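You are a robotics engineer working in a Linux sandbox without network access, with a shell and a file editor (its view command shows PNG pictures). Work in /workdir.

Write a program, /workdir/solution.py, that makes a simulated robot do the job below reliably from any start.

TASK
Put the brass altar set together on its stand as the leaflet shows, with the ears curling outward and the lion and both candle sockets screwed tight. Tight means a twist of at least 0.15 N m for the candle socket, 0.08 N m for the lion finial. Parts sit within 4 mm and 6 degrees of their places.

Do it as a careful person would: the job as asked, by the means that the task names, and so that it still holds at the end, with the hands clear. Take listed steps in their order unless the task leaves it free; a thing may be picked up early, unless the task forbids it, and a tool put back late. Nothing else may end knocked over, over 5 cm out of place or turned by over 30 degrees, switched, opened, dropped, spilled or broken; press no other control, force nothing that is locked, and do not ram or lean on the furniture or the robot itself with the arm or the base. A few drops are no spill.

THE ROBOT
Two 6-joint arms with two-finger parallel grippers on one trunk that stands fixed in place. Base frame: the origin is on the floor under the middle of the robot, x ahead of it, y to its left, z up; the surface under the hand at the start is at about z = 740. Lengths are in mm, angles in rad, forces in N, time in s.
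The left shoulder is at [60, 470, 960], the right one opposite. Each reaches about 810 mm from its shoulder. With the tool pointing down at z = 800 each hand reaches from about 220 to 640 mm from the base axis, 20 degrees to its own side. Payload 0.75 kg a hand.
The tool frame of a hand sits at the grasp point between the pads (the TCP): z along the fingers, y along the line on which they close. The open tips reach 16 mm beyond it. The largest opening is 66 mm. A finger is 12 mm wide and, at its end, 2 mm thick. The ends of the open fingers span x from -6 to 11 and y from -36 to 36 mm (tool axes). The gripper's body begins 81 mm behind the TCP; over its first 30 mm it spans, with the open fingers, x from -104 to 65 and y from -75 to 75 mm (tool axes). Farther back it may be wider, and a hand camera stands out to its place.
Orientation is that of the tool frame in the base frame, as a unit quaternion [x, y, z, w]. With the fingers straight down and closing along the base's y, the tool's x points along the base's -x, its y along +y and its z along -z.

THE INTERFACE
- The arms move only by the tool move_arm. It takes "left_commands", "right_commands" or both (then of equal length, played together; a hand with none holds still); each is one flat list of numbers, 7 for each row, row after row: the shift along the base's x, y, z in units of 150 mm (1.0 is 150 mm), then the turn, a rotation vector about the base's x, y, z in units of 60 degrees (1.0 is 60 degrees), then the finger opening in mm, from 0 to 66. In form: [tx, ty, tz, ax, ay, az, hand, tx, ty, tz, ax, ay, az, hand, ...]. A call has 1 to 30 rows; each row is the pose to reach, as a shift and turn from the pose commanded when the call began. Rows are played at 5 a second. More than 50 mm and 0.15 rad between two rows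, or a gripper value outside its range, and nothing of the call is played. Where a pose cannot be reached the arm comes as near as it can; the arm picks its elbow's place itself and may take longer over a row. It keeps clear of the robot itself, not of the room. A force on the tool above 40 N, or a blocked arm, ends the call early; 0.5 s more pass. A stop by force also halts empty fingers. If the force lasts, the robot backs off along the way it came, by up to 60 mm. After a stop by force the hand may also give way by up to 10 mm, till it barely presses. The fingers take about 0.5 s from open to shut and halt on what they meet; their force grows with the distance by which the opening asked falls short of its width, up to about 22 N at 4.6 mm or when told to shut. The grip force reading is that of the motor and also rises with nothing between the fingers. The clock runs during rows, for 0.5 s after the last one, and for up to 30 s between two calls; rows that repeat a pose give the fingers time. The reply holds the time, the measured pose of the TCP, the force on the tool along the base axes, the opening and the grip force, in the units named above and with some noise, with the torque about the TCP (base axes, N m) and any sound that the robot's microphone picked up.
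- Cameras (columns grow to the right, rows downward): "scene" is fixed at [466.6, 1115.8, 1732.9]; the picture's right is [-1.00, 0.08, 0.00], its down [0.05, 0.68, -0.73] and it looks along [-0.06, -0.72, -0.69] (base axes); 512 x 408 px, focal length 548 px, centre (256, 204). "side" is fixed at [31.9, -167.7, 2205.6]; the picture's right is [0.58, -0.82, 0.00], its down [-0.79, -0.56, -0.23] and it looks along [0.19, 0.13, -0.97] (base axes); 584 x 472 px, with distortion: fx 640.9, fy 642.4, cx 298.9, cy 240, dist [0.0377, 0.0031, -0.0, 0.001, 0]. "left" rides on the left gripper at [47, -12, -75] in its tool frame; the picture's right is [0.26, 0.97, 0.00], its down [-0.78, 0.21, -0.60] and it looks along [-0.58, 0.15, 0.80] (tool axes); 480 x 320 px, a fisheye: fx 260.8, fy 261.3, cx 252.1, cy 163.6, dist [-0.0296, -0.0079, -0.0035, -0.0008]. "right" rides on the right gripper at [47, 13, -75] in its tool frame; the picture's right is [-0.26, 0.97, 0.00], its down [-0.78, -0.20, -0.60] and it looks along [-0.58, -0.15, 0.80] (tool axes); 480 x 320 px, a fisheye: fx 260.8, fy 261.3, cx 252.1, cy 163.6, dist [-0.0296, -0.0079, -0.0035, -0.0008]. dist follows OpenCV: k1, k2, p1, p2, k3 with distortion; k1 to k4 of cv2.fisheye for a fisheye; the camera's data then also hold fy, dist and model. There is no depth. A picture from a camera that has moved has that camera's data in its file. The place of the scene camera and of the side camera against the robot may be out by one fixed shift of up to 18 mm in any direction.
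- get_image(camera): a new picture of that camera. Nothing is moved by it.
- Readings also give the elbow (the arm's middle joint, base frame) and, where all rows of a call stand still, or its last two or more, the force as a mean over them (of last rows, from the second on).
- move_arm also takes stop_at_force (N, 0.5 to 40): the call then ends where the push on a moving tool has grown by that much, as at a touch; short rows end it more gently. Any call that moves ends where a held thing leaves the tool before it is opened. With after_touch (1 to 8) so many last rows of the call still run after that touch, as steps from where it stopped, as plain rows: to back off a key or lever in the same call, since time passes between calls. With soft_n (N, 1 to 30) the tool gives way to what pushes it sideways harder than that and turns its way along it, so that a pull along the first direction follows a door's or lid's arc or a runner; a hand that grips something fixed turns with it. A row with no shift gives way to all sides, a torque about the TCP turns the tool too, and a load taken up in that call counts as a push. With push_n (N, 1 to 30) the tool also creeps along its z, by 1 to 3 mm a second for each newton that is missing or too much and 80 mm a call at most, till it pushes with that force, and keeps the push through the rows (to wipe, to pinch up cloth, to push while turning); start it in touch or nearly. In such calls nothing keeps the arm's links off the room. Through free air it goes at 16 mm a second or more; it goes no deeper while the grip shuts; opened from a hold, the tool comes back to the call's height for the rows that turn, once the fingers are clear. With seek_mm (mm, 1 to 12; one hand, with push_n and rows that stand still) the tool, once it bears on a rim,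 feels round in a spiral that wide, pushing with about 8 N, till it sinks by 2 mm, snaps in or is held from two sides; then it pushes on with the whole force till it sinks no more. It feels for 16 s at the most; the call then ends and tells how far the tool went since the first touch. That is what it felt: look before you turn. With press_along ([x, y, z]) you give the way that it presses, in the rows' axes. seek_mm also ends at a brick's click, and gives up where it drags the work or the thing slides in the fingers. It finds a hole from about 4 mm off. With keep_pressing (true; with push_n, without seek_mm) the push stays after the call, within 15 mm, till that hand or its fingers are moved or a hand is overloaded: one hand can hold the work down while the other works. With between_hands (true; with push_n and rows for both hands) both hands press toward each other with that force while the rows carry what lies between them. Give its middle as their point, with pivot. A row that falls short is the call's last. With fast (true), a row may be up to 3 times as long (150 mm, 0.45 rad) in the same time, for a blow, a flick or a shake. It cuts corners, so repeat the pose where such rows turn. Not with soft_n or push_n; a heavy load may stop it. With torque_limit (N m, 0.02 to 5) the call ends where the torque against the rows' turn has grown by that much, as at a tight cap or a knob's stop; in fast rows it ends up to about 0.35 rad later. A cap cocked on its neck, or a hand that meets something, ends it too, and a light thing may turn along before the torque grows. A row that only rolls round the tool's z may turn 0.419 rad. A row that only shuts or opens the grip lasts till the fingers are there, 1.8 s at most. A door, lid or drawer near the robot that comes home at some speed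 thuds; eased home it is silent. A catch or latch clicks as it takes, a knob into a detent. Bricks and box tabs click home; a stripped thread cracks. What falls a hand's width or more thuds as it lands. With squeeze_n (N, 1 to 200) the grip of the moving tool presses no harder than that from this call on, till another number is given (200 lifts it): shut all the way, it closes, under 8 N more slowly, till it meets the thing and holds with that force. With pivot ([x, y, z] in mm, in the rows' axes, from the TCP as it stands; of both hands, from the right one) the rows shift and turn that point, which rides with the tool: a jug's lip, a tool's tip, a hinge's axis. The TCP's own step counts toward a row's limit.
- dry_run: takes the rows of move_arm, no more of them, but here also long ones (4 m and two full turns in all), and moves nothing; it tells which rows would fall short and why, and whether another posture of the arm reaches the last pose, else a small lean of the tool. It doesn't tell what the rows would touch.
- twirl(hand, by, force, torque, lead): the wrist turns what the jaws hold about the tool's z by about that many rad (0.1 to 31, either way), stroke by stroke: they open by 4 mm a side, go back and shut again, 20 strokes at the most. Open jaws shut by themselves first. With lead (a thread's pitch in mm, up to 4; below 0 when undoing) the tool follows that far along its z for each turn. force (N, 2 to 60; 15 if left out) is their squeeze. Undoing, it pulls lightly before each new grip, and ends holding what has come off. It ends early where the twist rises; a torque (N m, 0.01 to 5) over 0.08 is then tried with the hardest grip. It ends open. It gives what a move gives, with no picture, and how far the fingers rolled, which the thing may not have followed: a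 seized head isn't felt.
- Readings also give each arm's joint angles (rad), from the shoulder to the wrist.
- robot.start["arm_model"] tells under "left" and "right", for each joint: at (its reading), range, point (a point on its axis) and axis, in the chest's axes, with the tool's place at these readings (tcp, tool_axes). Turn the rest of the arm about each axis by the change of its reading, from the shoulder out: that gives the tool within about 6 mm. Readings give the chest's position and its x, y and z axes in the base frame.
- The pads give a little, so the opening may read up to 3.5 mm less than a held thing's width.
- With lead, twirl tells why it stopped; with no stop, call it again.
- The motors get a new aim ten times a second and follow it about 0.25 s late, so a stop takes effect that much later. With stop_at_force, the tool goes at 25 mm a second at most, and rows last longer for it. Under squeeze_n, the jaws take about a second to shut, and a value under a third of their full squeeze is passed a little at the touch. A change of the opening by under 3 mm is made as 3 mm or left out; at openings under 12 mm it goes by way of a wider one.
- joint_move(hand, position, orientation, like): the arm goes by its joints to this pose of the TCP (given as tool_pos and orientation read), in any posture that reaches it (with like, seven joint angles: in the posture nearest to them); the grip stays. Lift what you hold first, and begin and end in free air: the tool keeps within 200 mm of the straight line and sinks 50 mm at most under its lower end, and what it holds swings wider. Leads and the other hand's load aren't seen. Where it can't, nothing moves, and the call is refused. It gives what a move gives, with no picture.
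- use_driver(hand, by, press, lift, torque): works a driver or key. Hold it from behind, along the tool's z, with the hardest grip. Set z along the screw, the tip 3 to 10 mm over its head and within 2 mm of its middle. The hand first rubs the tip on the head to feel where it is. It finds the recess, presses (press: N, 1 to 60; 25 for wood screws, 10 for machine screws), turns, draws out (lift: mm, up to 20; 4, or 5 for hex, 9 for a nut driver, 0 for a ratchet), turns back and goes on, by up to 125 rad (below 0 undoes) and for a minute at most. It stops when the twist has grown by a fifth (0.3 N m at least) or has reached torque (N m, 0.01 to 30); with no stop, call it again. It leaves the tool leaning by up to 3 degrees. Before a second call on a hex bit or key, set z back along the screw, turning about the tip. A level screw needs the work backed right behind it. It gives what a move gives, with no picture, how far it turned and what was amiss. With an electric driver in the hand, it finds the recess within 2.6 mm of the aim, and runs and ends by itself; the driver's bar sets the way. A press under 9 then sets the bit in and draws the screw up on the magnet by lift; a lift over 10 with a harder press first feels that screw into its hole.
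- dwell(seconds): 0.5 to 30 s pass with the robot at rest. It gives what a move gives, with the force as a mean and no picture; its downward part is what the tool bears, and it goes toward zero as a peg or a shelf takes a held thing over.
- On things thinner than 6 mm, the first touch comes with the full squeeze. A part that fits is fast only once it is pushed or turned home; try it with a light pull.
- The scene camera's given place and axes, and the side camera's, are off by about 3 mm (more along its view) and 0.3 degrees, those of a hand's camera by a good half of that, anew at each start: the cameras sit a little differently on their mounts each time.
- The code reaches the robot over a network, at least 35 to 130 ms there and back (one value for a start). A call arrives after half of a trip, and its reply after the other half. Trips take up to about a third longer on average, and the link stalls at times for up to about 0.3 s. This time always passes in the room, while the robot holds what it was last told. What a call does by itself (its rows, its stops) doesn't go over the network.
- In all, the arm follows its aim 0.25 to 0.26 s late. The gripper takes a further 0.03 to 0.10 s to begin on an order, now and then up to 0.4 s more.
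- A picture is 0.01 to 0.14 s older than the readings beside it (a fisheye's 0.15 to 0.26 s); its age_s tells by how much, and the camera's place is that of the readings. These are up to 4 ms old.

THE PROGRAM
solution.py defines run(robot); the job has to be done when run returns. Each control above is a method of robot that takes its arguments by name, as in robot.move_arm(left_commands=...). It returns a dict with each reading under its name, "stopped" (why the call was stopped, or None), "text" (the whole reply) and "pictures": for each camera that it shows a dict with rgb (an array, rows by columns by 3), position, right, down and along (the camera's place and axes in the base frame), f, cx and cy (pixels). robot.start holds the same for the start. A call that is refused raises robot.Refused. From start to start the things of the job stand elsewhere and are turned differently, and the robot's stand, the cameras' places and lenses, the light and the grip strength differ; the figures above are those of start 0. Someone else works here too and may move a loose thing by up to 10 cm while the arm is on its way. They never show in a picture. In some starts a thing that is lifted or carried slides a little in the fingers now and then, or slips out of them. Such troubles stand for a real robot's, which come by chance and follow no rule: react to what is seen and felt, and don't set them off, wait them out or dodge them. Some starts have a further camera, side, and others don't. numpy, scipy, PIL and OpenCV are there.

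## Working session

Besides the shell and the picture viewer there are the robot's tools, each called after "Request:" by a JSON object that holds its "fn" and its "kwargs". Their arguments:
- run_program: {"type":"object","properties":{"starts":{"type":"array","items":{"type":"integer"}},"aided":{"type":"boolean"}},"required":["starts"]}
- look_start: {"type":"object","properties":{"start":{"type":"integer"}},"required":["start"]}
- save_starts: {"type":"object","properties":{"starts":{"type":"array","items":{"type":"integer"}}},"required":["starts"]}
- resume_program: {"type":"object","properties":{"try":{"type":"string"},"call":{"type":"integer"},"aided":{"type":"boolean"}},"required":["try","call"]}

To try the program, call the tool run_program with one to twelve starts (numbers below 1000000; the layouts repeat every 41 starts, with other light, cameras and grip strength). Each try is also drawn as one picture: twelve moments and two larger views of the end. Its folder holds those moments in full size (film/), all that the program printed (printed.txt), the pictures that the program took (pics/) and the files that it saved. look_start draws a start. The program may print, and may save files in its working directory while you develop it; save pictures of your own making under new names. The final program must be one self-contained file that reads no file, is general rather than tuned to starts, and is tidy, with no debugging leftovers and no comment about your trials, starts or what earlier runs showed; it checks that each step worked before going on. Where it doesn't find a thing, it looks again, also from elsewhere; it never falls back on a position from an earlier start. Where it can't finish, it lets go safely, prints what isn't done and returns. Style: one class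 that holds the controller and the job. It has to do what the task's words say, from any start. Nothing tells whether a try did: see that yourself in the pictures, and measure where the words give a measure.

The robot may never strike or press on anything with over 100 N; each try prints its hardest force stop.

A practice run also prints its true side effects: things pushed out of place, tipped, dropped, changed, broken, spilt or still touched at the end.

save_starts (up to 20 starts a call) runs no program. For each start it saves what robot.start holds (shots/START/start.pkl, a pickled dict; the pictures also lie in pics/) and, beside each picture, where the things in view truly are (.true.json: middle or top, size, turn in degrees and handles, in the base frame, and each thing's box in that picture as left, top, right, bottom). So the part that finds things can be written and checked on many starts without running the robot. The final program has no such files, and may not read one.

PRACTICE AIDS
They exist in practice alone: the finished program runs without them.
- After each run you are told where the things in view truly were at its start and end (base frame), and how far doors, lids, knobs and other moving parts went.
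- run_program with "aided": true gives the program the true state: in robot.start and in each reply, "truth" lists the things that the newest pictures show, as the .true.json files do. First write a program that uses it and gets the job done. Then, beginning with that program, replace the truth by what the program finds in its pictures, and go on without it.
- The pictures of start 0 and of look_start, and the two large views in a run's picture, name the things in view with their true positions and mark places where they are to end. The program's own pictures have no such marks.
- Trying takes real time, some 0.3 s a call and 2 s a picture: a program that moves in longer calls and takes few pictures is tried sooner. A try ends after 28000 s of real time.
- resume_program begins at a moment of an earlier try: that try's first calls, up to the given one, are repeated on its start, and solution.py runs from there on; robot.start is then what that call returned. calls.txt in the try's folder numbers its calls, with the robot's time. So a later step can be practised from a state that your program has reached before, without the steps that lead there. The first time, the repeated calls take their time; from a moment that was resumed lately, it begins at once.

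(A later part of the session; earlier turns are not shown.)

```bash
cd /workdir; cat src/e_job.py
```

```text
from b_see import *
from d_parts import *

# ---------------------------------------------------------------- the controller and the job

ARM_DOUBT = np.r_[np.array([1.2, 0.6, 0.7, 3.2, 2.5, 3.0]) * DEG, spread((0.4, 0.5, 0.05), (7, 3.5, 1.2)),
                  spread(0.25, (1.5, 1.5, 2.8))]  # joints' zeros, the shoulder's mount, the camera's mount
ROUNDING = 0.032 * DEG  # of the joints' readings
COUNTS = {"stand": 1, "rack": 1, "burner": 1, "ear": 2, "lid": 1, "lion": 1, "foot": 2, "baluster": 2, "catcher": 2,
          "sleeve": 2, "socket": 2, "candle": 2}
RELAY_COST = 2.5
TRIES = 18  # steps and setbacks for one part
HEAVY = 0.2  # kg
PADS = at(2.5, 0, 10)
SLIDE = spread((2, 15, 3), (7, 0.7, 7))  # how far a thing may shift between the pads
CELL = 4.0
GRID = np.stack(np.meshgrid(np.arange(100, 1000, CELL), np.arange(-700, 850, CELL), indexing="ij"), -1)


class AltarJob:
    """Holds what is known of the arms and the parts, moves the arms and does the job."""

    def __init__(self, robot):
        self.robot = robot
        self.rng = np.random.default_rng(1)
        self.arms = [Rec(hand=hand, span=np.arange(24) + 24 * i, error=np.zeros(24), held=None, hold=None,
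                         read=np.zeros(6), opening=66.0, press=0.0, way_out=[], misses=0, trim=np.zeros(12),
                         trim_cov=np.diag(np.full(18, 0.07 * DEG) ** 2))
                     for i, hand in enumerate(HANDS)]
        kinds = [kind for kind, count in COUNTS.items() for _ in range(count)]
        self.things = [Rec(kind=kind, form=KINDS[kind], span=np.arange(6) + 48 + 6 * i, T=np.eye(4), holder=None,
                           lost=True, seat=None, fit=None, proof=0.0, missed=0) for i, kind in enumerate(kinds)]
        self.cov = np.diag(np.r_[ARM_DOUBT, np.zeros(6), ARM_DOUBT, np.zeros(6), np.ones(6 * len(kinds))] ** 2)
        self.stand, self.rack = self.things[:2]
        self.seats = seats_on(self.stand)
        self.room, self.bare, self.ghosts, self.shunned = None, None, [], []
        self.note(robot.start)
        for arm in self.arms:
            arm.mount = inverse(self.tool(arm)) @ read_camera(robot.start["pictures"][arm.hand]).given
            self.forget_aim(arm)

    def all_of(self, kind):
        return [thing for thing in self.things if thing.kind == kind]

    # ------------------------------------------------------------ readings and motion

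    def note(self, reply):
        """Keeps the readings of a reply. The tool's place refines the rounded joint angles."""
        for arm in self.arms:
            q = np.array(reply[arm.hand + "_joint angles"])[JOINTS] * SENSE[arm.hand]
            if abs(q - arm.read).max() > 0.04 * DEG:
                links = frames(SHOULDER[arm.hand], q)
                J = (adjoint(pose(-links[-1][:3, 3])) @ joint_twists(links))[3:]
                miss = np.array(reply[arm.hand + "_tool_pos"]) - links[-1][:3, 3]
                arm.read, arm.q = q, q + J.T @ np.linalg.solve(J @ J.T + 1e5 * np.eye(3), miss)
                self.new_stance(arm)
            arm.gap, arm.squeeze = reply[arm.hand + "_finger_gap"], reply[arm.hand + "_grip_force"]
            arm.force = np.array(reply.get(arm.hand + "_mean force", reply[arm.hand + "_ft_force"]))
            arm.torque = np.array(reply[arm.hand + "_torque"])
        return reply

    def new_stance(self, arm):
        """Forgets what pictures have told of the rounding of an arm's readings."""
        span = arm.span[18:]
        arm.error[18:], self.cov[span], self.cov[:, span] = 0, 0, 0
        self.cov[span, span] = ROUNDING ** 2

    def links(self, arm, q=None, error=None):
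        """Where the links truly are at these readings."""
        error = arm.error if error is None else error
        return frames(SHOULDER[arm.hand] @ nudge(error[6:12]), (arm.q if q is None else q) + error[:6] + error[18:])

    def tool(self, arm, q=None):
        return self.links(arm, q)[-1]

    def joints(self, arm, T):
        """The readings at which the tool truly has these poses."""
        return joints_for(inverse(SHOULDER[arm.hand] @ nudge(arm.error[6:12])) @ T, 1) - arm.error[:6]

    def where(self, thing):
        return thing.T if thing.holder is None else self.tool(thing.holder) @ thing.T

    def give(self, arm, q):
        """How far the joints sag at these angles, and how far they trail their aim when they slide."""
        torques = weight_torques(q, (arm.held.form.kg if arm.held else 0.0) - arm.press / 9.81)
        return SAG * torques + arm.trim[:6], np.maximum(friction_band(torques) + arm.trim[6:], 0.03 * DEG)

    def aimed(self, arm):
        """The joint angles that the motors aim at."""
        options = [joints_for(inverse(SHOULDER[arm.hand]) @ arm.aim, flip) for flip in (1, -1)]
        q = min(options, key=lambda option: abs(option - arm.q).sum())
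        swing = q[3] - arm.q[3] if abs(arm.q[4]) < 8 * DEG else 0.0
        return q + np.array([0, 0, 0, -1, 0, 1]) * swing

    def send(self, arm, aims, opening=None, **options):
        """Plays tool poses, as the robot reckons them, row by row. Returns why it stopped, if it did."""
        arm.opening = arm.opening if opening is None else float(np.clip(opening, 0, 66))
        for first in range(0, len(aims), 30):
            chunk = aims[first:first + 30]
            rows = np.c_[(chunk[:, :3, 3] - arm.aim[:3, 3]) / 150,
                         twist_of(chunk @ inverse(arm.aim))[:, :3] / (60 * DEG), np.full(len(chunk), arm.opening)]
            reply = self.note(self.robot.move_arm(**{arm.hand + "_commands": rows.ravel().tolist()}, **options))
            arm.aim = chunk[-1]
            if reply["stopped"] or "out of reach" in reply["text"]:
                self.forget_aim(arm)
                self.say("stopped:", (reply["stopped"] or reply["text"].split("out of reach")[1])[:90])  # dev
                if arm.held and "left the tool" in reply["text"]:
                    self.note(self.robot.dwell(seconds=1.0))
                self.check_grip(arm)
                return reply["stopped"] or "out of reach"
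        self.check_grip(arm)
        return None

    def check_grip(self, arm):
        thing = arm.held
        if thing and arm.gap < 0.3 * arm.hold.width:
            thing.T, thing.holder, thing.lost, arm.held = self.where(thing), None, True, None
            raise RuntimeError(f"the {thing.kind} slipped out of the fingers")

    def forget_aim(self, arm):
        """After a call that moved the aim by itself, takes it to be where the arm would rest as it stands."""
        arm.press = 0.0
        arm.aim = frames(SHOULDER[arm.hand], arm.q - self.give(arm, arm.q)[0])[-1]
        arm.trim_cov[12:, 12:] += np.diag(spread(1.0, 5.0) ** 2)

    def play(self, arm, path, opening=None, learn=True, rest=2, **options):
        """Takes the joints through rows of angles, aiming past them by their sag and friction."""
        path = np.r_[arm.q[None], path]
        sag, band = self.give(arm, path)
        sides = [np.clip((self.aimed(arm) - arm.q + sag[0]) / band[0], -1, 1)]
        for step in np.diff(path, axis=0):
            sides.append(np.clip(sides[-1] + step / (0.07 * DEG), -1, 1))
        aims = frames(SHOULDER[arm.hand], (path - sag + np.array(sides) * band)[1:])[-1]
        starts = np.r_[arm.aim[None], aims[:-1]]
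        steps = twist_of(inverse(starts) @ aims)
        counts = 1 + np.maximum(length(steps[:, :3]) / 0.145, length(steps[:, 3:]) / 48).astype(int)
        rows = [between(start, aim, np.arange(1, n + 1) / n) for start, aim, n in zip(starts, aims, counts)]
        stopped = self.send(arm, np.concatenate(rows + [aims[[-1] * rest]]), opening, **options)
        arm.trim_cov[:6, :6] += np.diag(np.minimum(0.002 * abs(path[-1] - path[0]) + 0.005 * DEG, 0.07 * DEG) ** 2)
        if learn and not stopped and abs(arm.q - path[-1]).max() < 5 * DEG:
            sliding = (abs(sides[-1]) > 0.99) & (abs(path[-1] - path[max(0, len(path) - 4)]) > 0.25 * DEG)
            self.learn(arm, arm.q - path[-1], sides[-1], np.where(sliding, 0.04 * DEG, 0.6 * band[-1]))
        return stopped

    def learn(self, arm, miss, sides, loose):
        """Corrects the joints' sag and friction, and the aim that the robot holds, by how far a move missed."""
        links = frames(SHOULDER[arm.hand], arm.q)
        J = adjoint(pose(-links[-1][:3, 3])) @ joint_twists(links)
        J[:3] = links[-1][:3, :3].T @ J[:3]
        spill = np.linalg.pinv(J)
        H = np.c_[np.eye(6), -np.diag(sides), spill]
        noise = spill * spread(0.13, 0.45) ** 2 @ spill.T + np.diag(loose ** 2)
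        gain = arm.trim_cov @ H.T @ np.linalg.inv(H @ arm.trim_cov @ H.T + noise)
        change = gain @ miss
        arm.trim, arm.aim = arm.trim + change[:12], pose(change[15:]) @ arm.aim @ pose(turn=change[12:15])
        arm.trim_cov -= gain @ H @ arm.trim_cov

    def paced(self, arm, way, speed):
        """Rows along a dense way of joint angles, at a speed in mm a row, eased at both ends."""
        poses = self.tool(arm, way)
        moves = twist_of(inverse(poses[:-1]) @ poses[1:])
        effort = np.max([length(moves[:, 3:]), 310 * length(moves[:, :3]), 200 * abs(np.diff(way, axis=0)).max(1)], 0)
        marks = np.r_[0, np.cumsum(effort + 1e-6)]
        count = 1
        while True:
            pace = np.minimum(np.minimum(0.4 * np.arange(1, count + 1), 0.2 * np.arange(count, 0, -1) ** 1.5), 1)
            if pace.sum() * speed >= marks[-1]:
                spots = np.cumsum(pace) / pace.sum() * marks[-1]
                return np.stack([np.interp(spots, marks, column) for column in way.T], -1)
            count += 1

    def line(self, arm, *goals, speed=20.0, **options):
        """Takes the tool straight from each true pose to the next."""
        poses = [between(*ends, np.linspace(0, 1, 25)) for ends in zip((self.tool(arm), *goals), goals)]
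        way = np.unwrap(self.joints(arm, np.concatenate(poses)), axis=0)
        return self.play(arm, self.paced(arm, np.clip(way, LOWER, UPPER), speed), **options)

    def swing(self, arm, stops, speed=36.0, **options):
        """Takes the joints straight from each set of angles to the next."""
        stops = np.array([arm.q, *stops])
        marks = np.linspace(0, len(stops) - 1, 60 * len(stops))
        way = np.stack([np.interp(marks, np.arange(len(stops)), column) for column in stops.T], -1)
        stopped = self.play(arm, self.paced(arm, way, speed), **options)
        if not stopped and abs(arm.q - stops[-1]).max() > 25 * DEG:
            self.say("REPOSE", arm.q / DEG, stops / DEG)  # dev
            self.repose(arm, stops[-1])
        return stopped

    def repose(self, arm, q):
        """Goes to these joint angles where rows have left the wrist in another posture."""
        T, like = frames(SHOULDER[arm.hand], q)[-1], np.zeros(7)
        like[JOINTS] = q * SENSE[arm.hand]
        try:
            self.note(self.robot.joint_move(hand=arm.hand, position=T[:3, 3].tolist(), like=like.tolist(),
                                            orientation=Rotation.from_matrix(T[:3, :3]).as_quat().tolist()))
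        except self.robot.Refused:
            return
        arm.aim = T
        self.play(arm, q[None], learn=False, rest=2)

    def fingers(self, arm, opening, rows=3, **options):
        return self.send(arm, arm.aim[None].repeat(rows, 0), opening, **options)

    # ------------------------------------------------------------ the filter

    def picture(self, arm):
        cam = read_camera(self.robot.get_image(camera=arm.hand)["pictures"][arm.hand])
        links = frames(SHOULDER[arm.hand], arm.q)
        J = adjoint(inverse(links[-1])) @ joint_twists(links) / spread(0.03, 0.1)[:, None]
        miss = twist_of(inverse(links[-1]) @ cam.given @ inverse(arm.mount)) / spread(0.03, 0.1)
        arm.q = arm.q + np.linalg.solve(J.T @ J + np.eye(6) / (0.05 * DEG) ** 2, J.T @ miss)
        cam.arm, cam.stances = arm, [Rec(arm=a, q=a.q, gap=a.gap, read=a.read) for a in (arm, self.other(arm))]
        return self.pose_camera(cam)

    def pose_camera(self, cam, without=None):
        """Gives a picture its camera's true pose, and the bodies that may hide something in it."""
        tools = [self.tool(stance.arm, stance.q) for stance in cam.stances]
        cam.T = tools[0] @ cam.arm.mount @ nudge(cam.arm.error[12:18])
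        back = inverse(cam.T)
        cam.bodies = [(finger, back @ tool @ at(y=side * stance.gap / 2))
                      for tool, stance in zip(tools, cam.stances) for finger, side in zip(FINGERS, (1, -1))]
        cam.bodies += [(t.form.mesh, back @ self.where(t)) for t in self.things if not t.lost and t is not without]
        return cam

    def put(self, thing, T, doubt, holder=None, frame=None):
        """Sets a thing's pose, in the base frame or in a tool's, and the doubt of it in a frame."""
        frame = pose(carry(T, thing.form.mesh.middle * UP)) if frame is None else frame
        A = adjoint(inverse(T) @ frame) * doubt
        self.cov[thing.span], self.cov[:, thing.span] = 0, 0
        self.cov[np.ix_(thing.span, thing.span)] = A @ A.T + 1e-12 * np.eye(6)
        thing.T, thing.holder, thing.lost, thing.missed = T, holder, False, 0

    def loosen(self, things, doubt, frame=None):
        """Allows that some things have moved a little as one, in a frame or about the foot of the first."""
        frame = pose(things[0].T[:3, 3]) if frame is None else frame
        A = np.concatenate([adjoint(inverse(thing.T) @ frame) * doubt for thing in things])
        span = np.concatenate([thing.span for thing in things])
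        self.cov[np.ix_(span, span)] += A @ A.T

    def belief(self):
        return self.cov.copy(), [arm.error.copy() for arm in self.arms], [(thing.T, thing.fit) for thing in self.things]

    def believe(self, belief):
        self.cov = belief[0].copy()
        for arm, error in zip(self.arms, belief[1]):
            arm.error = error.copy()
        for thing, entry in zip(self.things, belief[2]):
            thing.T, thing.fit = entry

    def in_view(self, cam, things, y):
        """The fingers and things in the camera's frame after the change y of the filter's state and of each body's
        own misfit; and how their twists follow y."""
        arm, carriers, entries = cam.arm, {None: (np.eye(4), np.zeros((6, len(y))))}, []
        for stance in cam.stances:
            hand, span = stance.arm.hand, stance.arm.span
            links, moves = self.links(stance.arm, stance.q, stance.arm.error + y[span]), np.zeros((6, len(y)))
            moves[:, span[:6]] = moves[:, span[18:]] = joint_twists(links)
            moves[:, span[6:12]] = adjoint(SHOULDER[hand])
            carriers[hand] = links[-1], moves
            entries += [(finger, hand, at(y=side * stance.gap / 2), None) for finger, side in zip(FINGERS, (1, -1))]
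        entries += [(t.form.mesh, t.holder and t.holder.hand, t.T @ nudge(y[t.span]), t.span) for t in things]
        tool, eye_moves = carriers[arm.hand][0], carriers[arm.hand][1].copy()
< truncated lines 263-287 >
..., or by those of some things."""
        stale = cam.stances[0].read is not cam.arm.read
        if stale:
            self.new_stance(cam.arm)
        self.pose_camera(cam)
        things = [thing for thing in self.things if not thing.lost]
        size, count = len(self.cov), len(things) + 4
        self.cov[cam.arm.span[:18], cam.arm.span[:18]] += (0.006 * ARM_DOUBT) ** 2
        prior = block_diag(self.cov, *[self.misfit(cam, *body, 0.08 if index > 3 else 0.8)
                                       for index, body in enumerate(cam.bodies)])
        y = np.zeros(len(prior))
        y[cam.arm.span[12:15]] = turn
        wanted = [k for k, thing in enumerate(things, 4) if only is None or any(thing is other for other in only)]
        for index in wanted:
            things[index - 4].fit = None
        for reach, lenient, shrink in ((12, 0.05, (1, 0.7, 0.5)), (7, 0.15, (0.4, 0.25, 0.15)), (4, 0.3, (0.1, 0, 0))):
            bodies, A = self.in_view(cam, things, y)
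            e = visible_edges(cam, bodies, [0, 1] * with_fingers + wanted)
            if e is None:
                return
            find_edges(cam, e, reach, lenient)
            J = np.zeros((len(e.x), count, 6))
            J[np.arange(len(e.x)), e.body] = np.c_[cross(e.x, e.normal), e.normal] / e.size[:, None]
            J, spread_of = J.reshape(len(e.x), -1), prior @ A.T
            S, start = A @ spread_of, A @ y
            wide = np.minimum(np.sqrt(((J @ S) * J).sum(1)) * 1.5, 6.0)
            fellows = np.bincount(e.body)[e.body]
            worth = np.minimum(1, (60 + 0.1 * fellows) / (fellows + 1))  # the points of one body share their errors
            for share in shrink:
                sigma = np.hypot(share * wide, 0.9)
                offsets, trust = match(e, J @ (A @ y - start), sigma)
                weighted = J.T * worth * trust / sigma ** 2
                solver = np.linalg.inv(np.eye(len(S)) + weighted @ J @ S)
                y = spread_of @ (solver @ (weighted @ (offsets + J @ start)))
        self.cov -= spread_of[:size] @ solver @ weighted @ J @ spread_of[:size].T
        self.cov = (self.cov + self.cov.T) / 2
        for arm in self.arms:
            arm.error = arm.error + y[arm.span]
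        for index, thing in enumerate(things, 4):
            thing.T = thing.T @ nudge(y[thing.span])
            mine = some(e, (e.body == index) & e.marked)
            if len(mine.x) >= 12:
                gain, seen = contrast(cam, mine, bodies[index][1], 1.7 * np.median(mine.size))
                thing.fit = gain / seen if seen >= max(12, len(mine.x) / 2) else None
        if stale:
            self.new_stance(cam.arm)
        self.pose_camera(cam)

    # ------------------------------------------------------------ finding things

    def ground(self, spots):
        """The height of the table, or of the stand on it, at some spots."""
        local = carry(inverse(self.stand.T), np.concatenate([spots, 0 * spots[..., :1]], -1))
        return TABLE_Z + STAND_TOP * ((abs(local[..., :2]) < (190, 58)).all(-1) & (not self.stand.lost))

    def table_map(self, cams, stuffs, height):
        """For each cell at a height over the ground: in how many pictures it shows the stuffs, and is in view."""
        points = np.concatenate([GRID, self.ground(GRID)[..., None] + height], -1)
        like, free = np.zeros((2, len(cams), *GRID.shape[:2]), np.float32)
        for k, cam in enumerate(cams):
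            X = carry(inverse(cam.T), points)
            uv = project(cam, X)
            free[k] = open_at(cam, uv) & (length(X) < 2.6 * (cam.T[2, 3] - TABLE_Z))
            like[k] = sum(stuff_at(cam, stuff, uv) for stuff in stuffs) * free[k]
        likely = like.sum(0) > 0.25 * free.sum(0)
        for k, cam in enumerate(cams):
            asked = likely & (free[k] > 0)
            X = carry(inverse(cam.T), points[asked])
            depth, stuff = first_hit(cam.bodies[2:], unit(X))
            free[k][asked] = (depth > length(X)) & ~np.isin(stuff, stuffs)
        return (like * free).sum(0), free.sum(0)

    def blobs(self, cams, stuffs, height, split):
        """The patches of some stuffs that no known thing accounts for, or their lobes."""
        shown, seen = self.table_map(cams, stuffs, height)
        mask = ndimage.binary_opening(shown > (0.5 if split else 0.62) * seen + 0.1, np.ones((2, 2)))
        labels, count = ndimage.label(mask)
        if split and count:
            depth = ndimage.gaussian_filter(ndimage.distance_transform_edt(mask), 1.0)
            peaks, count = ndimage.label(mask & (depth == ndimage.maximum_filter(depth, 5)))
            labels = peaks[tuple(ndimage.distance_transform_edt(peaks == 0, return_indices=True)[1])] * mask
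        found = [GRID[labels == k] for k in range(1, count + 1)]
        return [Rec(cells=cells, middle=cells.mean(0)) for cells in found if len(cells) > 6]

    def best_views(self, cams, point, count):
        """The pictures that show a point from nearest."""
        def rank(cam):
            X = carry(inverse(cam.T), point + 22 * np.r_[np.eye(3), -np.eye(3)[:2]])
            return length(X).mean() / (open_at(cam, project(cam, X)).mean() ** 3 + 1e-3)

        return [cam for cam in sorted(cams, key=rank)[:count] if rank(cam) < 2500]

    def recognise(self, cams, form, middle, reach=14.0):
        """The best pose of a kind of part at rest near a spot, and its score."""
        tries = []
        for rest in form.rests:
            upright = lean_of(rest) < 0.1
            steps = 1 if upright and form.turns > 2 else 10 // (form.turns if upright else 1)
            for step in range(steps):
                frame = at(*middle, self.ground(middle), step * 36 * DEG)
                wide = spread((0, 0, 22 * (steps > 1)), (reach, reach, 0))
                tries.append(best_pose(cams[:3], form.mesh, frame @ rest, frame, wide, self.rng, 2, 120) + (wide,))
        refined = [best_pose(cams, form.mesh, T, pose(carry(T, form.mesh.middle)), 0.4 * wide, self.rng, 3, 100)
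                   for T, _, wide in sorted(tries, key=lambda entry: -entry[1])[:2]]
        return max(refined, key=lambda entry: entry[1])

    def search(self, cams, split=False):
        """Looks in these pictures for the things that are lost. A tall thing that is seen from one side only
        stands at the near end of its patch."""
        if self.stand.lost:
            self.refind_stand(cams)
        for stuffs, height in (((PINE, RED), 20), ((BRASS,), 7), ((RED,), 6)):
            wanted = [t for t in self.things if t.lost and t.form.stuff == stuffs[0]]
            offers = []
            for blob in self.blobs([self.pose_camera(cam) for cam in cams], stuffs, height, split) if wanted else []:
                blob.views = self.best_views(cams, np.r_[blob.middle, self.ground(blob.middle) + 15], 5)
                for kind in sorted({thing.kind for thing in wanted}) if blob.views else []:
                    size = np.prod(np.ptp(KINDS[kind].mesh.V[:, :2], axis=0)) / CELL ** 2
                    nearest = np.argsort(sum(length(blob.cells - cam.T[:2, 3]) for cam in blob.views))
                    spots = [blob.middle, blob.cells[nearest[:int(0.7 * size)]].mean(0)]
                    if (0.5 if kind == "rack" else 0.15) < len(blob.cells) / size < 6:
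                        offers += [(*self.recognise(blob.views, KINDS[kind], spot), kind, blob)
                                   for spot in spots[:1 + (length(spots[0] - spots[1]) > 12)]]
            for T, score, kind, blob in sorted(offers, key=lambda offer: -offer[1]):
                thing = next((t for t in wanted if t.lost and t.kind == kind), None)
                if thing and score > 0.4 and blob.views and self.confirm(blob.views, thing, T):
                    blob.views = []
            if PINE in stuffs and not self.rack.lost and any(t.lost and t.kind in RACKED for t in self.things):
                self.fill_rack(cams)

    def confirm(self, cams, thing, T):
        """Takes a lost thing to rest at about a pose, if the edges in these pictures bear that out."""
        before = self.belief()
        self.set_down(thing, T, 3.0)
        for cam in cams:
            self.absorb(cam, [thing])
        thing.lost = self.borne_out(cams, thing) < 0.3
        T = thing.T
        self.believe(before)
        if not thing.lost:
            self.set_down(thing, T, 2.0)
        return not thing.lost

    def borne_out(self, cams, thing):
        return np.mean([support(self.pose_camera(cam, thing), thing.form.mesh, self.where(thing)) for cam in cams])

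    def set_down(self, thing, T, doubt):
        """Notes that a thing rests at a pose, to within so many mm sideways."""
        upright = lean_of(T) < 0.1
        yaw = 0.01 if upright and thing.form.turns > 2 else min(2 * doubt / thing.form.mesh.radius / DEG, 8)
        tilt = 0.15 if upright else 4
        self.put(thing, T, spread((tilt, tilt, yaw), (doubt, doubt, 0.15 if upright else 1.0)), frame=pose(T[:3, 3]))

    def fill_rack(self, cams):
        """Finds which way round the rack stands and what stands in its slots."""
        views = self.best_views([self.pose_camera(cam) for cam in cams], carry(self.rack.T, (0, 0, 50)), 5)
        options = []
        for R in (self.rack.T, self.rack.T @ at(yaw=np.pi)):
            found = []
            for kind, x in RACK_SLOTS:
                slot = R @ at(x, 0, RACK_FLOOR)
                if any(not t.lost and length(self.where(t)[:3, 3] - slot[:3, 3]) < 5 for t in self.all_of(kind)):
                    found.append((slot, 1.0, slot, None))
                    continue
                found.append(max((best_pose(views, KINDS[kind].mesh, slot @ at(yaw=yaw), slot, spread(1, (3, 3, 0)),
                                            self.rng, 2, 60) + (slot @ at(yaw=yaw), kind) for yaw in (0, np.pi)),
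                                 key=lambda entry: entry[1]))
            options.append((sum(entry[1] for entry in found), found))
        for _, score, slot, kind in max(options, key=lambda option: option[0])[1]:
            thing = next((t for t in self.all_of(kind) if t.lost), None)
            if thing and score > 0.2:
                self.put(thing, slot, spread((2, 2, 3 if kind == "ear" else 0.01), (2, 2, 0.2)), frame=slot)

    def stand_spot(self, cams):
        """The pose at which the stand covers the most wood and felt, if there is any."""
        shown, seen = self.table_map([self.pose_camera(cam) for cam in cams], (WOOD, RED), STAND_TOP)
        share = (shown / (seen + 1)).astype(np.float32)
        best = (0, None)
        for yaw in np.arange(0, 180, 5) * DEG:
            spots = abs(np.stack(np.mgrid[-50:51, -50:51], -1) * CELL @ at(yaw=yaw)[:2, :2])
            votes = cv2.filter2D(share, -1, (spots < (190, 58)).all(-1).astype(np.float32), borderType=0)
            if votes.max() > best[0]:
                best = (votes.max(), at(*GRID[np.unravel_index(votes.argmax(), votes.shape)], TABLE_Z, yaw))
        return best[1]

    def refind_stand(self, cams):
        """Finds the stand after it has been moved, and with it all that sits on it."""
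        stand, known, T = self.stand, self.stand.T, self.stand_spot(cams)
        if T is not None:
            T = T @ at(yaw=np.pi * (T[:3, 0] @ known[:3, 0] < 0))
            for reach in (spread((0, 0, 7), (30, 30, 0)), spread((0, 0, 1.5), (6, 6, 0))):
                T = best_pose(cams, stand.form.mesh, T, pose(T[:3, 3]), reach, self.rng)[0]
            if self.confirm(cams, stand, T):
                for thing in (thing for thing in self.things if thing.seat):
                    self.set_down(thing, stand.T @ inverse(known) @ thing.T, 2.0)

    def find_stand(self, cams):
        """Finds the stand in pictures whose cameras are not yet known well, and from it the arms' errors."""
        stand, T = self.stand, self.stand_spot(cams)
        if T is None:
            return False
        self.set_down(stand, T, 25.0)
        good = 0
        for cam in sorted(cams, key=lambda cam: -self.share_in_view(cam, stand)):
            if self.share_in_view(cam, stand) > 0.35:
                self.pose_camera(cam, stand)
                doubt = np.sqrt(np.diag(self.cov)[cam.arm.span[3:6]].sum()) / DEG
                T, score = best_pose([cam], stand.form.mesh, stand.T, cam.T, spread(min(3 * doubt + 2, 13), 0),
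                                     self.rng, 5, 900)
                if score > 0.35:
                    self.absorb(cam, None, twist_of(inverse(cam.T) @ stand.T @ inverse(T) @ cam.T)[:3], True)
                    good += (stand.fit or 0) > 0.5
        stand.lost = good < 4
        return not stand.lost

    def share_in_view(self, cam, thing):
        points = carry(inverse(self.pose_camera(cam).T) @ thing.T, thing.form.balls[:, :3])
        return open_at(cam, project(cam, points)).mean()

    def reabsorb(self, cams):
        """Fits everything to these pictures anew, starting from what is known."""
        self.cov[:48], self.cov[:, :48] = 0, 0
        self.cov[:48, :48] = np.diag(np.tile(np.r_[0.4 * ARM_DOUBT, np.full(6, ROUNDING)], 2) ** 2)
        for thing in self.things:
            if not thing.lost:
                self.loosen([thing], spread((0, 0, 1 if thing.form.turns <= 2 else 0), (2, 2, 0)))
        for cam in cams:
            self.absorb(cam, with_fingers=True)

    def map_room(self, cams):
        """Finds where the table is bare, and how far each spot over it is from things that aren't of the job."""
        cells = GRID[::2, ::2]
        levels = (np.arange(42) + 0.5) * 2 * CELL
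        points = np.concatenate([cells, np.full(cells.shape[:2] + (1,), TABLE_Z)], -1)

        def sight(spots):
            shown, seen = np.zeros(spots.shape[:-1]), np.zeros(spots.shape[:-1])
            for cam in cams:
                uv = project(cam, carry(inverse(cam.T), spots))
                free = open_at(cam, uv) & (stuff_at(cam, BRASS, uv) < 0.5)
                shown, seen = shown + free * (stuff_at(cam, TEAL, uv) > 0.7), seen + free
            return shown > np.minimum(0.3 * seen, 1), seen

        bare, seen = sight(points)
        hull = cv2.convexHull(np.argwhere(ndimage.binary_opening(bare, iterations=4))[:, ::-1].astype(np.int32))
        table = cv2.fillConvexPoly(np.zeros(bare.shape, np.uint8), hull, 1) > 0
        apart = clearance(pose(points + 5 * UP), np.zeros((1, 4)), self.solids(), 60.0)
        covered = ndimage.binary_opening(~bare & (seen > 1) & (apart > 10), np.ones((3, 3)))
        taken = ndimage.binary_erosion(table, iterations=3) & covered & (apart > 30)
        taken = ndimage.binary_dilation(ndimage.binary_opening(taken, iterations=2), iterations=4, mask=covered)
        filled = np.zeros(bare.shape + levels.shape, bool)
        filled[taken] = np.cumsum(sight(points[taken][:, None] + levels[:, None] * UP)[0], axis=1) < 2
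        self.room = ndimage.distance_transform_edt(~filled, 2 * CELL).astype(np.float32)
        self.bare = ndimage.distance_transform_edt(table & ~taken, 2 * CELL)
```

```bash
cd /workdir/dev; cat off.py sh.py said.py; cat ed.py; cat wrap.py
```

```text
import sys; sys.path[:0]=['/workdir/build','/workdir/dev']
from prog import *
from util import save, grid, truth, start
import glob, zlib
exec(open('/workdir/dev/wrap.py').read().split('def run(')[0])
NAMES={'altar stand':'stand','candlestick foot':'foot','brass baluster':'baluster','wax catcher':'catcher','brass sleeve':'sleeve','altar candle':'candle','brass incense burner':'burner','burner ear':'ear','burner lid':'lid','candle socket':'socket','lion finial':'lion'}
def folder(tag): return sorted(glob.glob(f'/workdir/runs/{tag}*'),key=len)[0] if not os.path.isdir(f'/workdir/runs/{tag}') else f'/workdir/runs/{tag}'
def log(tag):
    calls={}; seen={}
    with open(folder(tag)+'/log.pkl','rb') as f:
        while True:
            try: r=pickle.load(f)
            except Exception: break
            if r[0]=='call': calls[r[1]]=r[2:]
            else: seen[r[1]]=r[2:]
    return calls,seen
def unpack(r):
    r=dict(r); r['pictures']={c:{**p,'rgb':cv2.imdecode(p['rgb'],1)} for c,p in r['pictures'].items()}; return r
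class Replay:
    Refused=RuntimeError
    def __init__(s,calls,count=0): s.calls=calls; s.count=count; s.start=unpack(calls[min(calls)][2]); s.clock=0
    def __getattr__(s,name):
        if name in('f','old'): raise AttributeError
        def call(**k):
            s.count+=1; assert s.calls[s.count][0]==name,(s.count,name); return unpack(s.calls[s.count][2])
        return call
class Off(Dev):
    def mark(s,*a): pass
def state(tag,n):
    job=Off.__new__(Off); job.restore(zlib.decompress(open(f'{folder(tag)}/state_{n}.z','rb').read())); job.robot=Replay(log(tag)[0],n); return job
def surveyed(tag):
    job=Off(Replay(log(tag)[0])); return job,job.survey()
def compare(job,tr):
    st=job.things[0]; ts=[t for t in tr if t['name']=='altar stand'][0]
    d=np.array(ts['centre'])[:2]-st.T[:2,3]; out=f'shift {d.round(1)} dyaw {wrap(ts["yaw"]-yaw_of(st.T)/DEG,180):.2f} '
    for t in job.things[1:]:
        if t.lost: out+=f' {t.kind}:LOST'; continue
        c=[x for x in tr if NAMES[x['name']]==t.kind]
        if not c: continue
        V=t.form.mesh.V; mid=carry(job.where(t),(V.min(0)+V.max(0))/2)
        e=min((np.array(x['centre'])[:2]-mid[:2]-d for x in c),key=length)
        out+=f' {t.kind[:3]}:{length(e):.1f}'
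    return out
def overlay(p,bodies,s=2,colors=None):
    cam=read_camera(p); im=cv2.resize(np.array(p['rgb']),None,fx=s,fy=s,interpolation=cv2.INTER_CUBIC)
    e=visible_edges(cam,bodies,range(len(bodies)),2.5)
    if e is not None:
        for (u,v),b in zip(e.uv,e.body):
            cv2.circle(im,(int((u+.5)*s*4),int((v+.5)*s*4)),2 if s<3 else 4,(0,255,0) if bodies[b][0] in FINGERS[:0] or any(bodies[b][0] is f for f in FINGERS) else (255,0,255),-1,shift=2)
    return im
def shot(L,n,s=2,before=False,plain=False):
    calls,seen=L; p=list(unpack(calls[n][2])['pictures'].values())[0]
    if plain or n not in seen: im=cv2.resize(np.array(p['rgb']),None,fx=s,fy=s,interpolation=cv2.INTER_CUBIC)
    else:
        hand,T,F,th=seen[n]
        im=overlay(p,list(zip(FINGERS*2,F))+[(KINDS[k].mesh,b if before else a) for k,b,a,fit,held in th if b is not None or not before],s)
    cv2.putText(im,str(n),(5,18),0,.6,(255,255,0),2); return im
def topview(job,s=4):
    h=(job.room<1).sum(2)*8; im=np.zeros(h.shape+(3,),np.uint8); im[...,1]=np.clip(job.bare,0,60)*1.5+30*(job.bare>0); im[...,0]=np.clip(h*0.7+60*(h>0),0,255)
    im=cv2.resize(im,None,fx=s,fy=s,interpolation=cv2.INTER_NEAREST)
    for t in job.things:
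        if t.lost: continue
        P=carry(job.where(t),t.form.mesh.V); uv=((P[:,:2]-GRID[0,0])/8+.5)[:,::-1]*s
        cv2.polylines(im,[cv2.convexHull(uv.astype(np.int32))],True,(255,255,0),1)
    return np.ascontiguousarray(im[::-1,::-1])
PAL=np.array([(0,0,0),(255,220,0),(120,60,20),(255,0,0),(255,170,140),(60,60,60),(0,160,160),(0,0,255)])
def classes(cam): return np.clip(np.tensordot(cam.stuff/255,PAL,(0,0)),0,255).astype(np.uint8)
import re
def notes(r): return [l[:220] for l in r['text'].split('\n') if not re.match(r'(left|right)(_| joints allow)|clock|chest',l)]
def qof(r,h): return np.array(r[h+'_joint angles'])[JOINTS]*SENSE[h]
from off import *
L=log(sys.argv[1]); args=sys.argv[2:]; s=1; cols=4; kw={}
ns=[]
for a in args:
    if a.startswith('s='): s=float(a[2:])
    elif a.startswith('c='): cols=int(a[2:])
    elif a in('plain','before'): kw[a]=True
    elif '-' in a: lo,hi=map(int,a.split('-')); ns+=[n for n in L[0] if lo<=n<=hi and L[0][n][0]=='get_image']
    else: ns.append(int(a))
save('a.png',grid([shot(L,n,s,**kw) for n in ns],cols))
import sys,re
tag,a,b=sys.argv[1],int(sys.argv[2]),int(sys.argv[3]); pat=sys.argv[4] if len(sys.argv)>4 else ''
for l in open(f'/workdir/runs/{tag}/said.txt'):
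    m=re.match(r'\[(\d+)\]|== (\d+)',l)
    if m and a<=int(m.group(1) or m.group(2))<=b and re.search(pat,l): print(re.sub(r'\s+',' ',l).strip()[:170])
A,B,C,D,E,F,G=['/workdir/src/'+f for f in 'a_geom.py b_see.py c_arm.py d_parts.py e_job.py f_plan.py g_work.py'.split()]
def sub(p,a,b,n=1):
    s=open(p).read(); assert s.count(a)>=1,(p,a); open(p,'w').write(s.replace(a,b) if n==0 else s.replace(a,b,n))
def swap(p,first,until,new):
    """Replaces the text from first up to (not including) until."""
    s=open(p).read(); i=s.index(first); j=len(s) if until is None else s.index(until,i+1); open(p,'w').write(s[:i]+new+s[j:])
import pickle, time, os, sys, traceback, copy
np.set_printoptions(precision=2, suppress=True, linewidth=200)
RESUME, SAID, BEGUN, WALL = None, sys.stdout, time.time(), 7000


def pack(reply):
    r = dict(reply)
    r['pictures'] = {c: {**p, 'rgb': cv2.imencode('.png', np.asarray(p['rgb']))[1]} for c, p in reply.get('pictures', {}).items()}
    return r


class Logged:
    def __init__(s, robot):
        s.robot, s.start, s.Refused, s.count, s.wall = robot, robot.start, robot.Refused, 0, 0.0
        s.f = open('log.pkl', 'wb'); s.truth = {}; s.clock = 0; s.old = {}
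        s.put('start', {}, robot.start)

    def put(s, name, k, r):
        pickle.dump(('call', s.count, name, k, pack(r)), s.f); s.f.flush()
        s.clock = r.get('clock', s.clock)
        if r.get('truth'): s.truth = r['truth']

    def __getattr__(s, name):
        def call(**k):
            t = time.time(); s.count += 1
            if s.count in s.old:
                assert s.old[s.count][0] == name, (s.count, name)
                r = dict(s.old[s.count][2]); r['pictures'] = {c: {**p, 'rgb': cv2.imdecode(p['rgb'], 1)} for c, p in r['pictures'].items()}
                s.put(name, k, r)
                return r
            r = getattr(s.robot, name)(**k); s.wall += time.time() - t
            s.put(name, k, r)
            return r
        return call


class Dev(AltarJob):
    def state(s):
        d = {k: v for k, v in vars(s).items() if k not in ('robot',)}
        forms = [t.form for t in s.things]
        for t in s.things: t.form = None
        b = pickle.dumps(d)
        for t, f in zip(s.things, forms): t.form = f
        return b

    def restore(s, b):
        vars(s).update(pickle.loads(b))
        for t in s.things: t.form = KINDS[t.kind]
        s.stand, s.rack = s.things[:2]
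        for a in s.arms: vars(a).setdefault('misses', 0)
        for seat, new in zip(s.seats, seats_on(s.stand)):
            for k, v in vars(new).items(): vars(seat).setdefault(k, v)
            seat.T = new.T

    def mark(s, tag, *more):
        import zlib
        print(f'== {s.robot.count} t={s.robot.clock:.0f} cpu={time.process_time():.0f} {tag}', file=SAID, flush=True)
        if time.time() - BEGUN > WALL and tag != 'end': raise TimeoutError
        open(f'state_{s.robot.count}.z', 'wb').write(zlib.compress(s.state(), 1))

    def say(s, *a):
        if s.robot.count + 1 in getattr(s.robot, 'old', ()): return
        print(f'[{s.robot.count}]', *a, file=SAID, flush=True)

    def picture(s, arm):
        cam = super().picture(arm); cam.call = s.robot.count
        return cam

    def absorb(s, cam, *a, **k):
        before = [(None if t.lost else inverse(s.pose_camera(cam).T) @ s.where(t)) for t in s.things]
        out = super().absorb(cam, *a, **k)
        if hasattr(s.robot, 'f'):
            pickle.dump(('seen', getattr(cam, 'call', 0), cam.arm.hand, cam.T, [T for _, T in cam.bodies[:4]],
                         [(t.kind, b, inverse(cam.T) @ s.where(t), t.fit, t.holder is not None) for t, b in zip(s.things, before) if not t.lost]), s.robot.f)
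        return out


def run(robot):
    global SAID
    t0, SAID = time.time(), open('said.txt', 'w')
    robot = Logged(robot)
    if RESUME:
        import zlib
        job = Dev.__new__(Dev); job.robot = robot; robot.count = RESUME[1]
        if len(RESUME) > 2:
            with open(f'/workdir/runs/{RESUME[2]}/log.pkl', 'rb') as f:
                while RESUME[3] not in robot.old:
                    r = pickle.load(f)
                    if r[0] == 'call': robot.old[r[1]] = r[2:]
        job.restore(zlib.decompress(open(f'/workdir/runs/{RESUME[0]}/state_{RESUME[1]}.z', 'rb').read()))
    else:
        job = Dev(robot)
    try:
        job.work()
    except Exception:
        print(traceback.format_exc()[-500:])
    job.mark('end')
    print(f'wall {time.time() - t0:.0f} in calls {robot.wall:.0f}')
```

```bash
cd /workdir/dev; export OMP_NUM_THREADS=1; python said.py 026_start8 0 110; echo; python said.py 026_start20 0 130
```

```text
== 38 t=66 cpu=35 burner
[38] leg lion right cost 17.38 pitch 73.0 width 40 slide
[40] near lion 0.6 0.68 moved [-0.14 -0.85 0.03 0.55 -0.02 -0.19]
[43] at 0.47 off [-0.34 -0.16 -0.11 -1.16 0.56 -2.27]
[46] gap 0.0 of 40 moved [3.08 1.53 1.57]
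[46] SETBACK the fingers missed the lion
== 48 t=113 cpu=39 burner
[48] leg lion right cost 17.04 pitch 70.0 width 39 slide
[50] near lion -0.05 0.01 moved [ 0.04 0.77 -0.08 0.49 0.02 -0.08]
[50] lost lion [615.09 28.42 755.35]
[50] SETBACK the lion is no longer where it was
== 50 t=118 cpu=42 burner
[57] found lion [648.02 32.48 756.06] lean 98
== 57 t=134 cpu=43 burner
[57] leg lion left cost 11.13 pitch 81.0 width 35 slide
[60] near lion 0.53 0.66 moved [-0.56 -0.08 -1.5 0.14 -0.32 0.29]
[62] at 0.48 off [-0.12 -1.28 -0.4 -0.04 -0.67 -0.86]
[64] gap 0.0 of 35 moved [-0.81 1.1 -0.21]
[64] SETBACK the fingers missed the lion
== 66 t=158 cpu=47 burner
[66] leg burner left cost 4.48 pitch 30.0 width 56 slide
[69] near burner 0.65 0.83 moved [ 0.02 0.01 -0.05 0.1 0.71 0.02]
[72] at 0.66 off [ 0.27 -0.04 0.08 0.5 -1.1 -0.05]
[75] gap 55.7 of 56 moved [ 2.19 0.73 -2.71]
[76] slid [ 0.06 0.35 0.01 -3.4 -0.97 0.43] F [ 9.74 -2.15 -5.63] gap 55.7
[80] dragged 0.63 [ 0.01 0.03 0.23 -2.92 -0.88 0.02]
== 80 t=191 cpu=53 burner
[80] leg lion left cost 11.29 pitch 80.0 width 35 slide
[83] near lion -0.01 0.04 moved [ 0.07 0.01 -0.11 -0.25 -0.06 0.03]
[83] lost lion [647.68 32.29 755.72]
[83] SETBACK the lion is no longer where it was
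== 83 t=203 cpu=57 burner
[91] found lion [641.55 32.58 755.59] lean 97
== 91 t=233 cpu=60 burner
[91] leg burner left cost 1.37 pitch 30.0 width 56
[93] near burner 0.72 0.9 moved [-0.02 0.01 -0. 0.32 -0.13 0.02]
[95] at 0.59 off [ 0.04 0.35 0.23 1.78 -1.22 0.67]
[97] gap 55.7 of 56 moved [-2.64 -0.08 -3.2 ]
[99] held 0.47 in hand [-0.23 -0.18 -0.17 -0.42 0.07 -3.21] gap 55.7
[108] view 0.62 0.26 247.0 cos 0.24 changed [ 0.48 0.87 -0.02]
[110] hover [ 0.04 1.11 -1.88] lean 0.2

== 38 t=66 cpu=39 burner
[38] leg lion right cost 8.45 pitch 77.0 width 36 slide
[40] near lion 0.54 0.6 moved [-0.43 0.34 -2.28 0.8 -0.09 0.09]
[42] at 0.32 off [-0.18 -0.34 -0.17 1.62 -0.18 0.86]
[44] gap 0.0 of 36 moved [ 0.49 -0.09 -0.18]
[44] SETBACK the fingers missed the lion
== 46 t=113 cpu=44 burner
[46] leg lion right cost 13.22 pitch 71.0 width 32 slide
[48] shifted lion 0.1 0.45 [ 0. 0. 9.64 3.02 2.35 -0. ]
[48] near lion 0.45 0.57 moved [ 0.28 9.53 -1.4 2.45 -0.49 -2.89]
[50] SETBACK the right hand was stopped short
== 51 t=127 cpu=46 burner
[51] leg baluster left cost 6.29 pitch 60.0 width 25 relay
[54] near baluster 1.06 0.8 moved [ 0.02 -0.01 -0. 0.63 -0.19 0.05]
[57] at 0.87 off [ 0.12 -0.02 0.68 0.15 -1.21 -0.63]
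[60] gap 23.1 of 25 moved [-4.13 -1.26 -0.72]
[62] held 1.11 in hand [ 1.1 0.36 -0.06 -1.52 1.16 -4.33] gap 23.1
[65] shifted baluster 0.2 0.78 [ 0.13 0. -0.59 3.45 -0.02 2.38]
[69] hover [ 1.54 -1.04 2.72] lean 0.1
[71] lowered off [ 2.17 -1.2 -0.29] lean 0.4 press 0.0 F [1.71 0.38 2.83] proof 0.75
[74] left off [ 0.19 -0.04 0.34 2.13 1.91 -0.07] proof 0.77
== 74 t=178 cpu=52 burner
[74] leg lion right cost 9.44 pitch 74.0 width 36 slide
[77] near lion 0.5 0.62 moved [-0. -0.14 0.02 0. 0. 0.03]
[82] at 0.23 off [ 0.38 -0.03 0.63 0.41 -2.83 0.11]
[84] gap 0.0 of 36 moved [-0.05 0.37 0.03]
[84] SETBACK the fingers missed the lion
== 86 t=208 cpu=56 burner
[86] leg burner left cost 5.04 pitch 30.0 width 56 slide
[89] near burner 0.78 0.82 moved [ 0. -0.01 -0.35 -0.31 0.8 0.05]
[91] at 0.63 off [ 0.06 -0.22 0.46 -0.84 -0.46 0.72]
[94] gap 55.8 of 56 moved [-1.66 1.05 -1.41]
[95] slid [-0.36 -0.17 0.04 0.88 -1.48 1.11] F [10.81 -1.81 -4.71] gap 55.8
[99] dragged 0.75 [ 0.02 0.02 0.19 0.28 -3. 0.09]
== 99 t=241 cpu=61 burner
[99] leg burner left cost 0.86 pitch 30.0 width 56
[102] near burner 0.58 0.77 moved [-0.01 0.01 0.02 0.09 0.11 0.02]
[104] at 0.58 off [ 0.17 0.03 0.04 1.14 -0.7 -0.54]
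[107] gap 55.8 of 56 moved [ 1.29 -0.32 -2.5 ]
[109] held 0.63 in hand [ 0.47 0.03 0.11 1.02 0.76 -2.23] gap 55.8
[116] view 0.63 0.34 226.0 cos 0.34 changed [ 0.57 -0.47 -0.61]
[118] hover [-0.65 1.39 0.51] lean 0.3
[120] hover [ 0.66 -1.02 1.7 ] lean 0.1
[122] lowered off [ 0.8 -1.15 1.42] lean 0.2 press 0.0 F [ 0.92 -0.6 4.18] proof 0.63
[126] left off [ 0.22 -0.05 -0.16 -1.13 -0.5 0.47] proof 0.6
== 126 t=299 cpu=71 ear
[126] leg ear right cost 1.7 pitch 45.0 width 7.5
[129] near ear 0.83 0.87 moved [-0.01 -0.04 -0.99 0.32 0.24 -0.01]
```

```bash
cd /workdir/dev; export OMP_NUM_THREADS=1; python sh.py 026_start8 39-66 s=1 c=3
```

```text
(no output)
```

View /workdir/v/a.png

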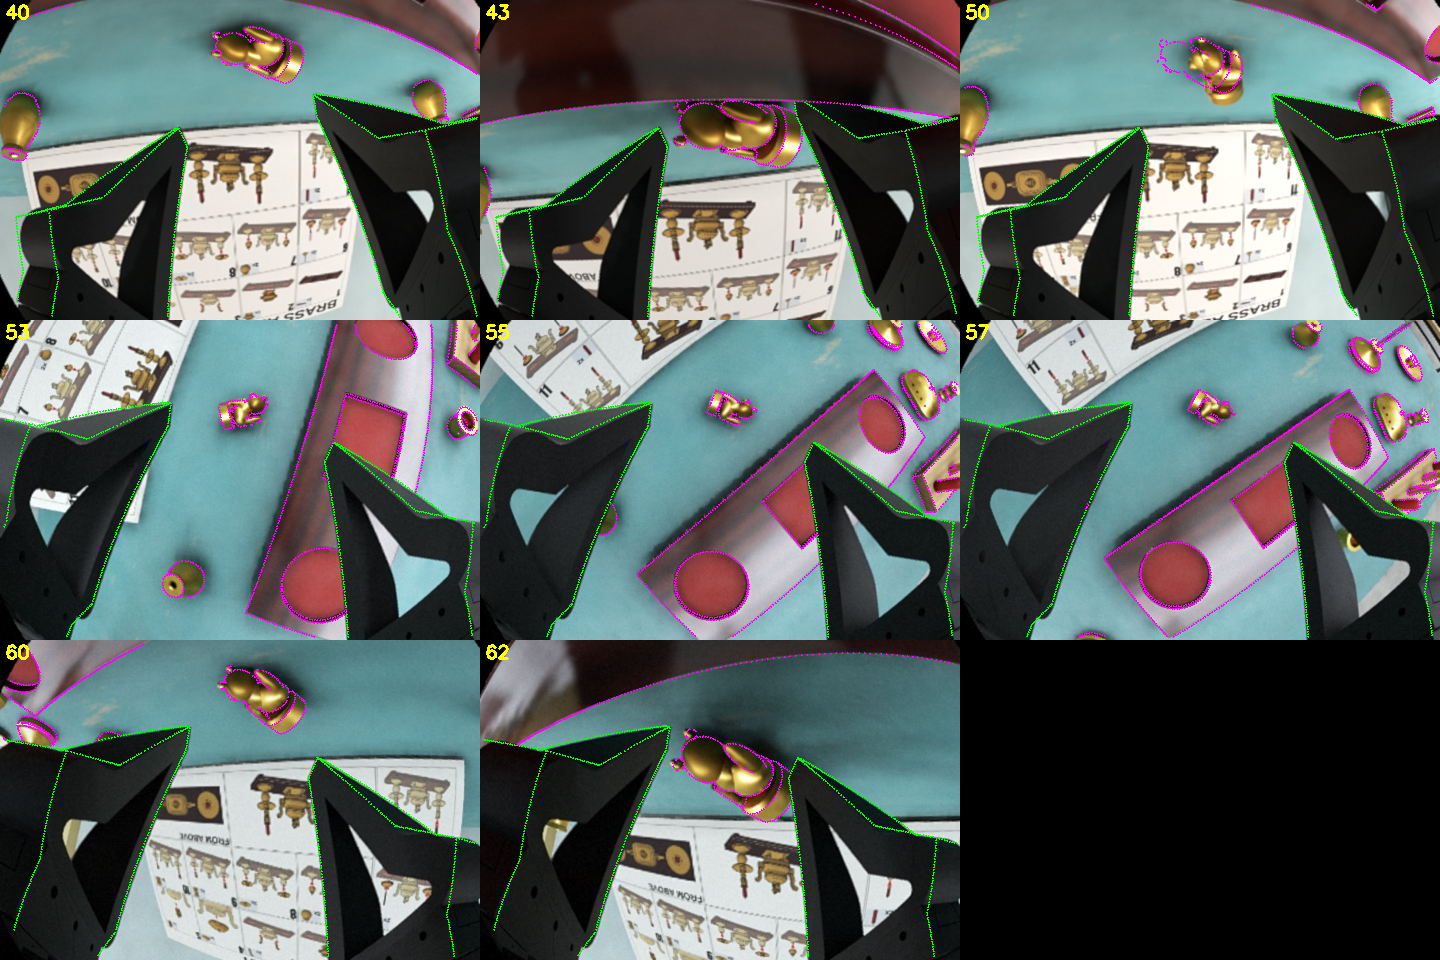

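```bash
cd /workdir/runs; grep -H -A7 "leg lion.*slide" 02[456]_start*/said.txt | grep -E "leg lion|gap|dragged|slid " | sed 's/said.txt//' | tr -s ' ' | cut -c1-150 | head -60
```

```text
025_start30/:[59] leg lion left cost 10.98 pitch 119.0 width 49 slide
025_start30/-[66] gap 28.0 of 49 moved [ 0.36 -1.96 -1.25]
025_start30/:[68] leg lion left cost 8.91 pitch 122.0 width 49 slide
025_start30/:[78] leg lion left cost 9.36 pitch 132.0 width 28 slide
025_start30/-[85] gap 29.4 of 28 moved [-1.02 1.38 0.75]
025_start30/-[86] slid [ 0.24 0.14 0.13 -0.26 0.65 -0.15] F [ 7.74 -4.6 -2.43] gap 29.4
025_start30/-[90] dragged 0.71 [ 0.2 -13.52 1.76 4.24 0.75 3.93]
025_start30/:[90] leg lion left cost 6.95 pitch 126.0 width 30 slide
025_start30/-[95] gap 31.1 of 30 moved [-0.53 0.43 0.28]
025_start30/-[96] slid [ 0.21 -0.03 -0.2 0.36 0.67 -0.47] F [ 9.71 -6.14 -5.09] gap 31.1
025_start30/-[100] dragged 0.66 [ -0.08 17.57 -2.41 -11.53 -0.07 2.17]
026_start14/:[38] leg lion left cost 6.58 pitch 128.0 width 37 slide
026_start14/-[44] gap 33.5 of 37 moved [-1.22 -0.51 0. ]
026_start14/-[45] slid [ 0. -0.06 0.43 -0.02 0.87 -0.86] F [ 5.41 -6.61 -5.05] gap 33.5
026_start14/-[49] dragged 0.72 [ -0.73 -11.94 7.07 4.43 -0.62 -3.17]
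026_start20/:[38] leg lion right cost 8.45 pitch 77.0 width 36 slide
026_start20/-[44] gap 0.0 of 36 moved [ 0.49 -0.09 -0.18]
026_start20/:[46] leg lion right cost 13.22 pitch 71.0 width 32 slide
026_start20/:[74] leg lion right cost 9.44 pitch 74.0 width 36 slide
026_start20/-[84] gap 0.0 of 36 moved [-0.05 0.37 0.03]
026_start20/:[228] leg lion right cost 20.75 pitch 76.0 width 37 slide
026_start20/-[236] gap 0.0 of 37 moved [ 0.02 -0.85 0.04]
026_start39/:[191] leg lion left cost 5.35 pitch 107.0 width 30 slide
026_start39/-[200] gap 32.4 of 30 moved [-0.1 0.08 -0.13]
026_start39/-[201] slid [ 0.15 -0.17 -0.01 -0.3 1.28 -0.65] F [-4.47 6.84 0.46] gap 32.4
026_start39/-[205] dragged 0.66 [ 0.25 6.6 0.66 -4.15 -0.59 -1.87]
026_start39/-[205] leg lion left cost 1.61 pitch 60.0 width 27.6 
026_start8/:[38] leg lion right cost 17.38 pitch 73.0 width 40 slide
026_start8/-[46] gap 0.0 of 40 moved [3.08 1.53 1.57]
026_start8/:[48] leg lion right cost 17.04 pitch 70.0 width 39 slide
026_start8/:[57] leg lion left cost 11.13 pitch 81.0 width 35 slide
026_start8/-[64] gap 0.0 of 35 moved [-0.81 1.1 -0.21]
026_start8/:[80] leg lion left cost 11.29 pitch 80.0 width 35 slide
```

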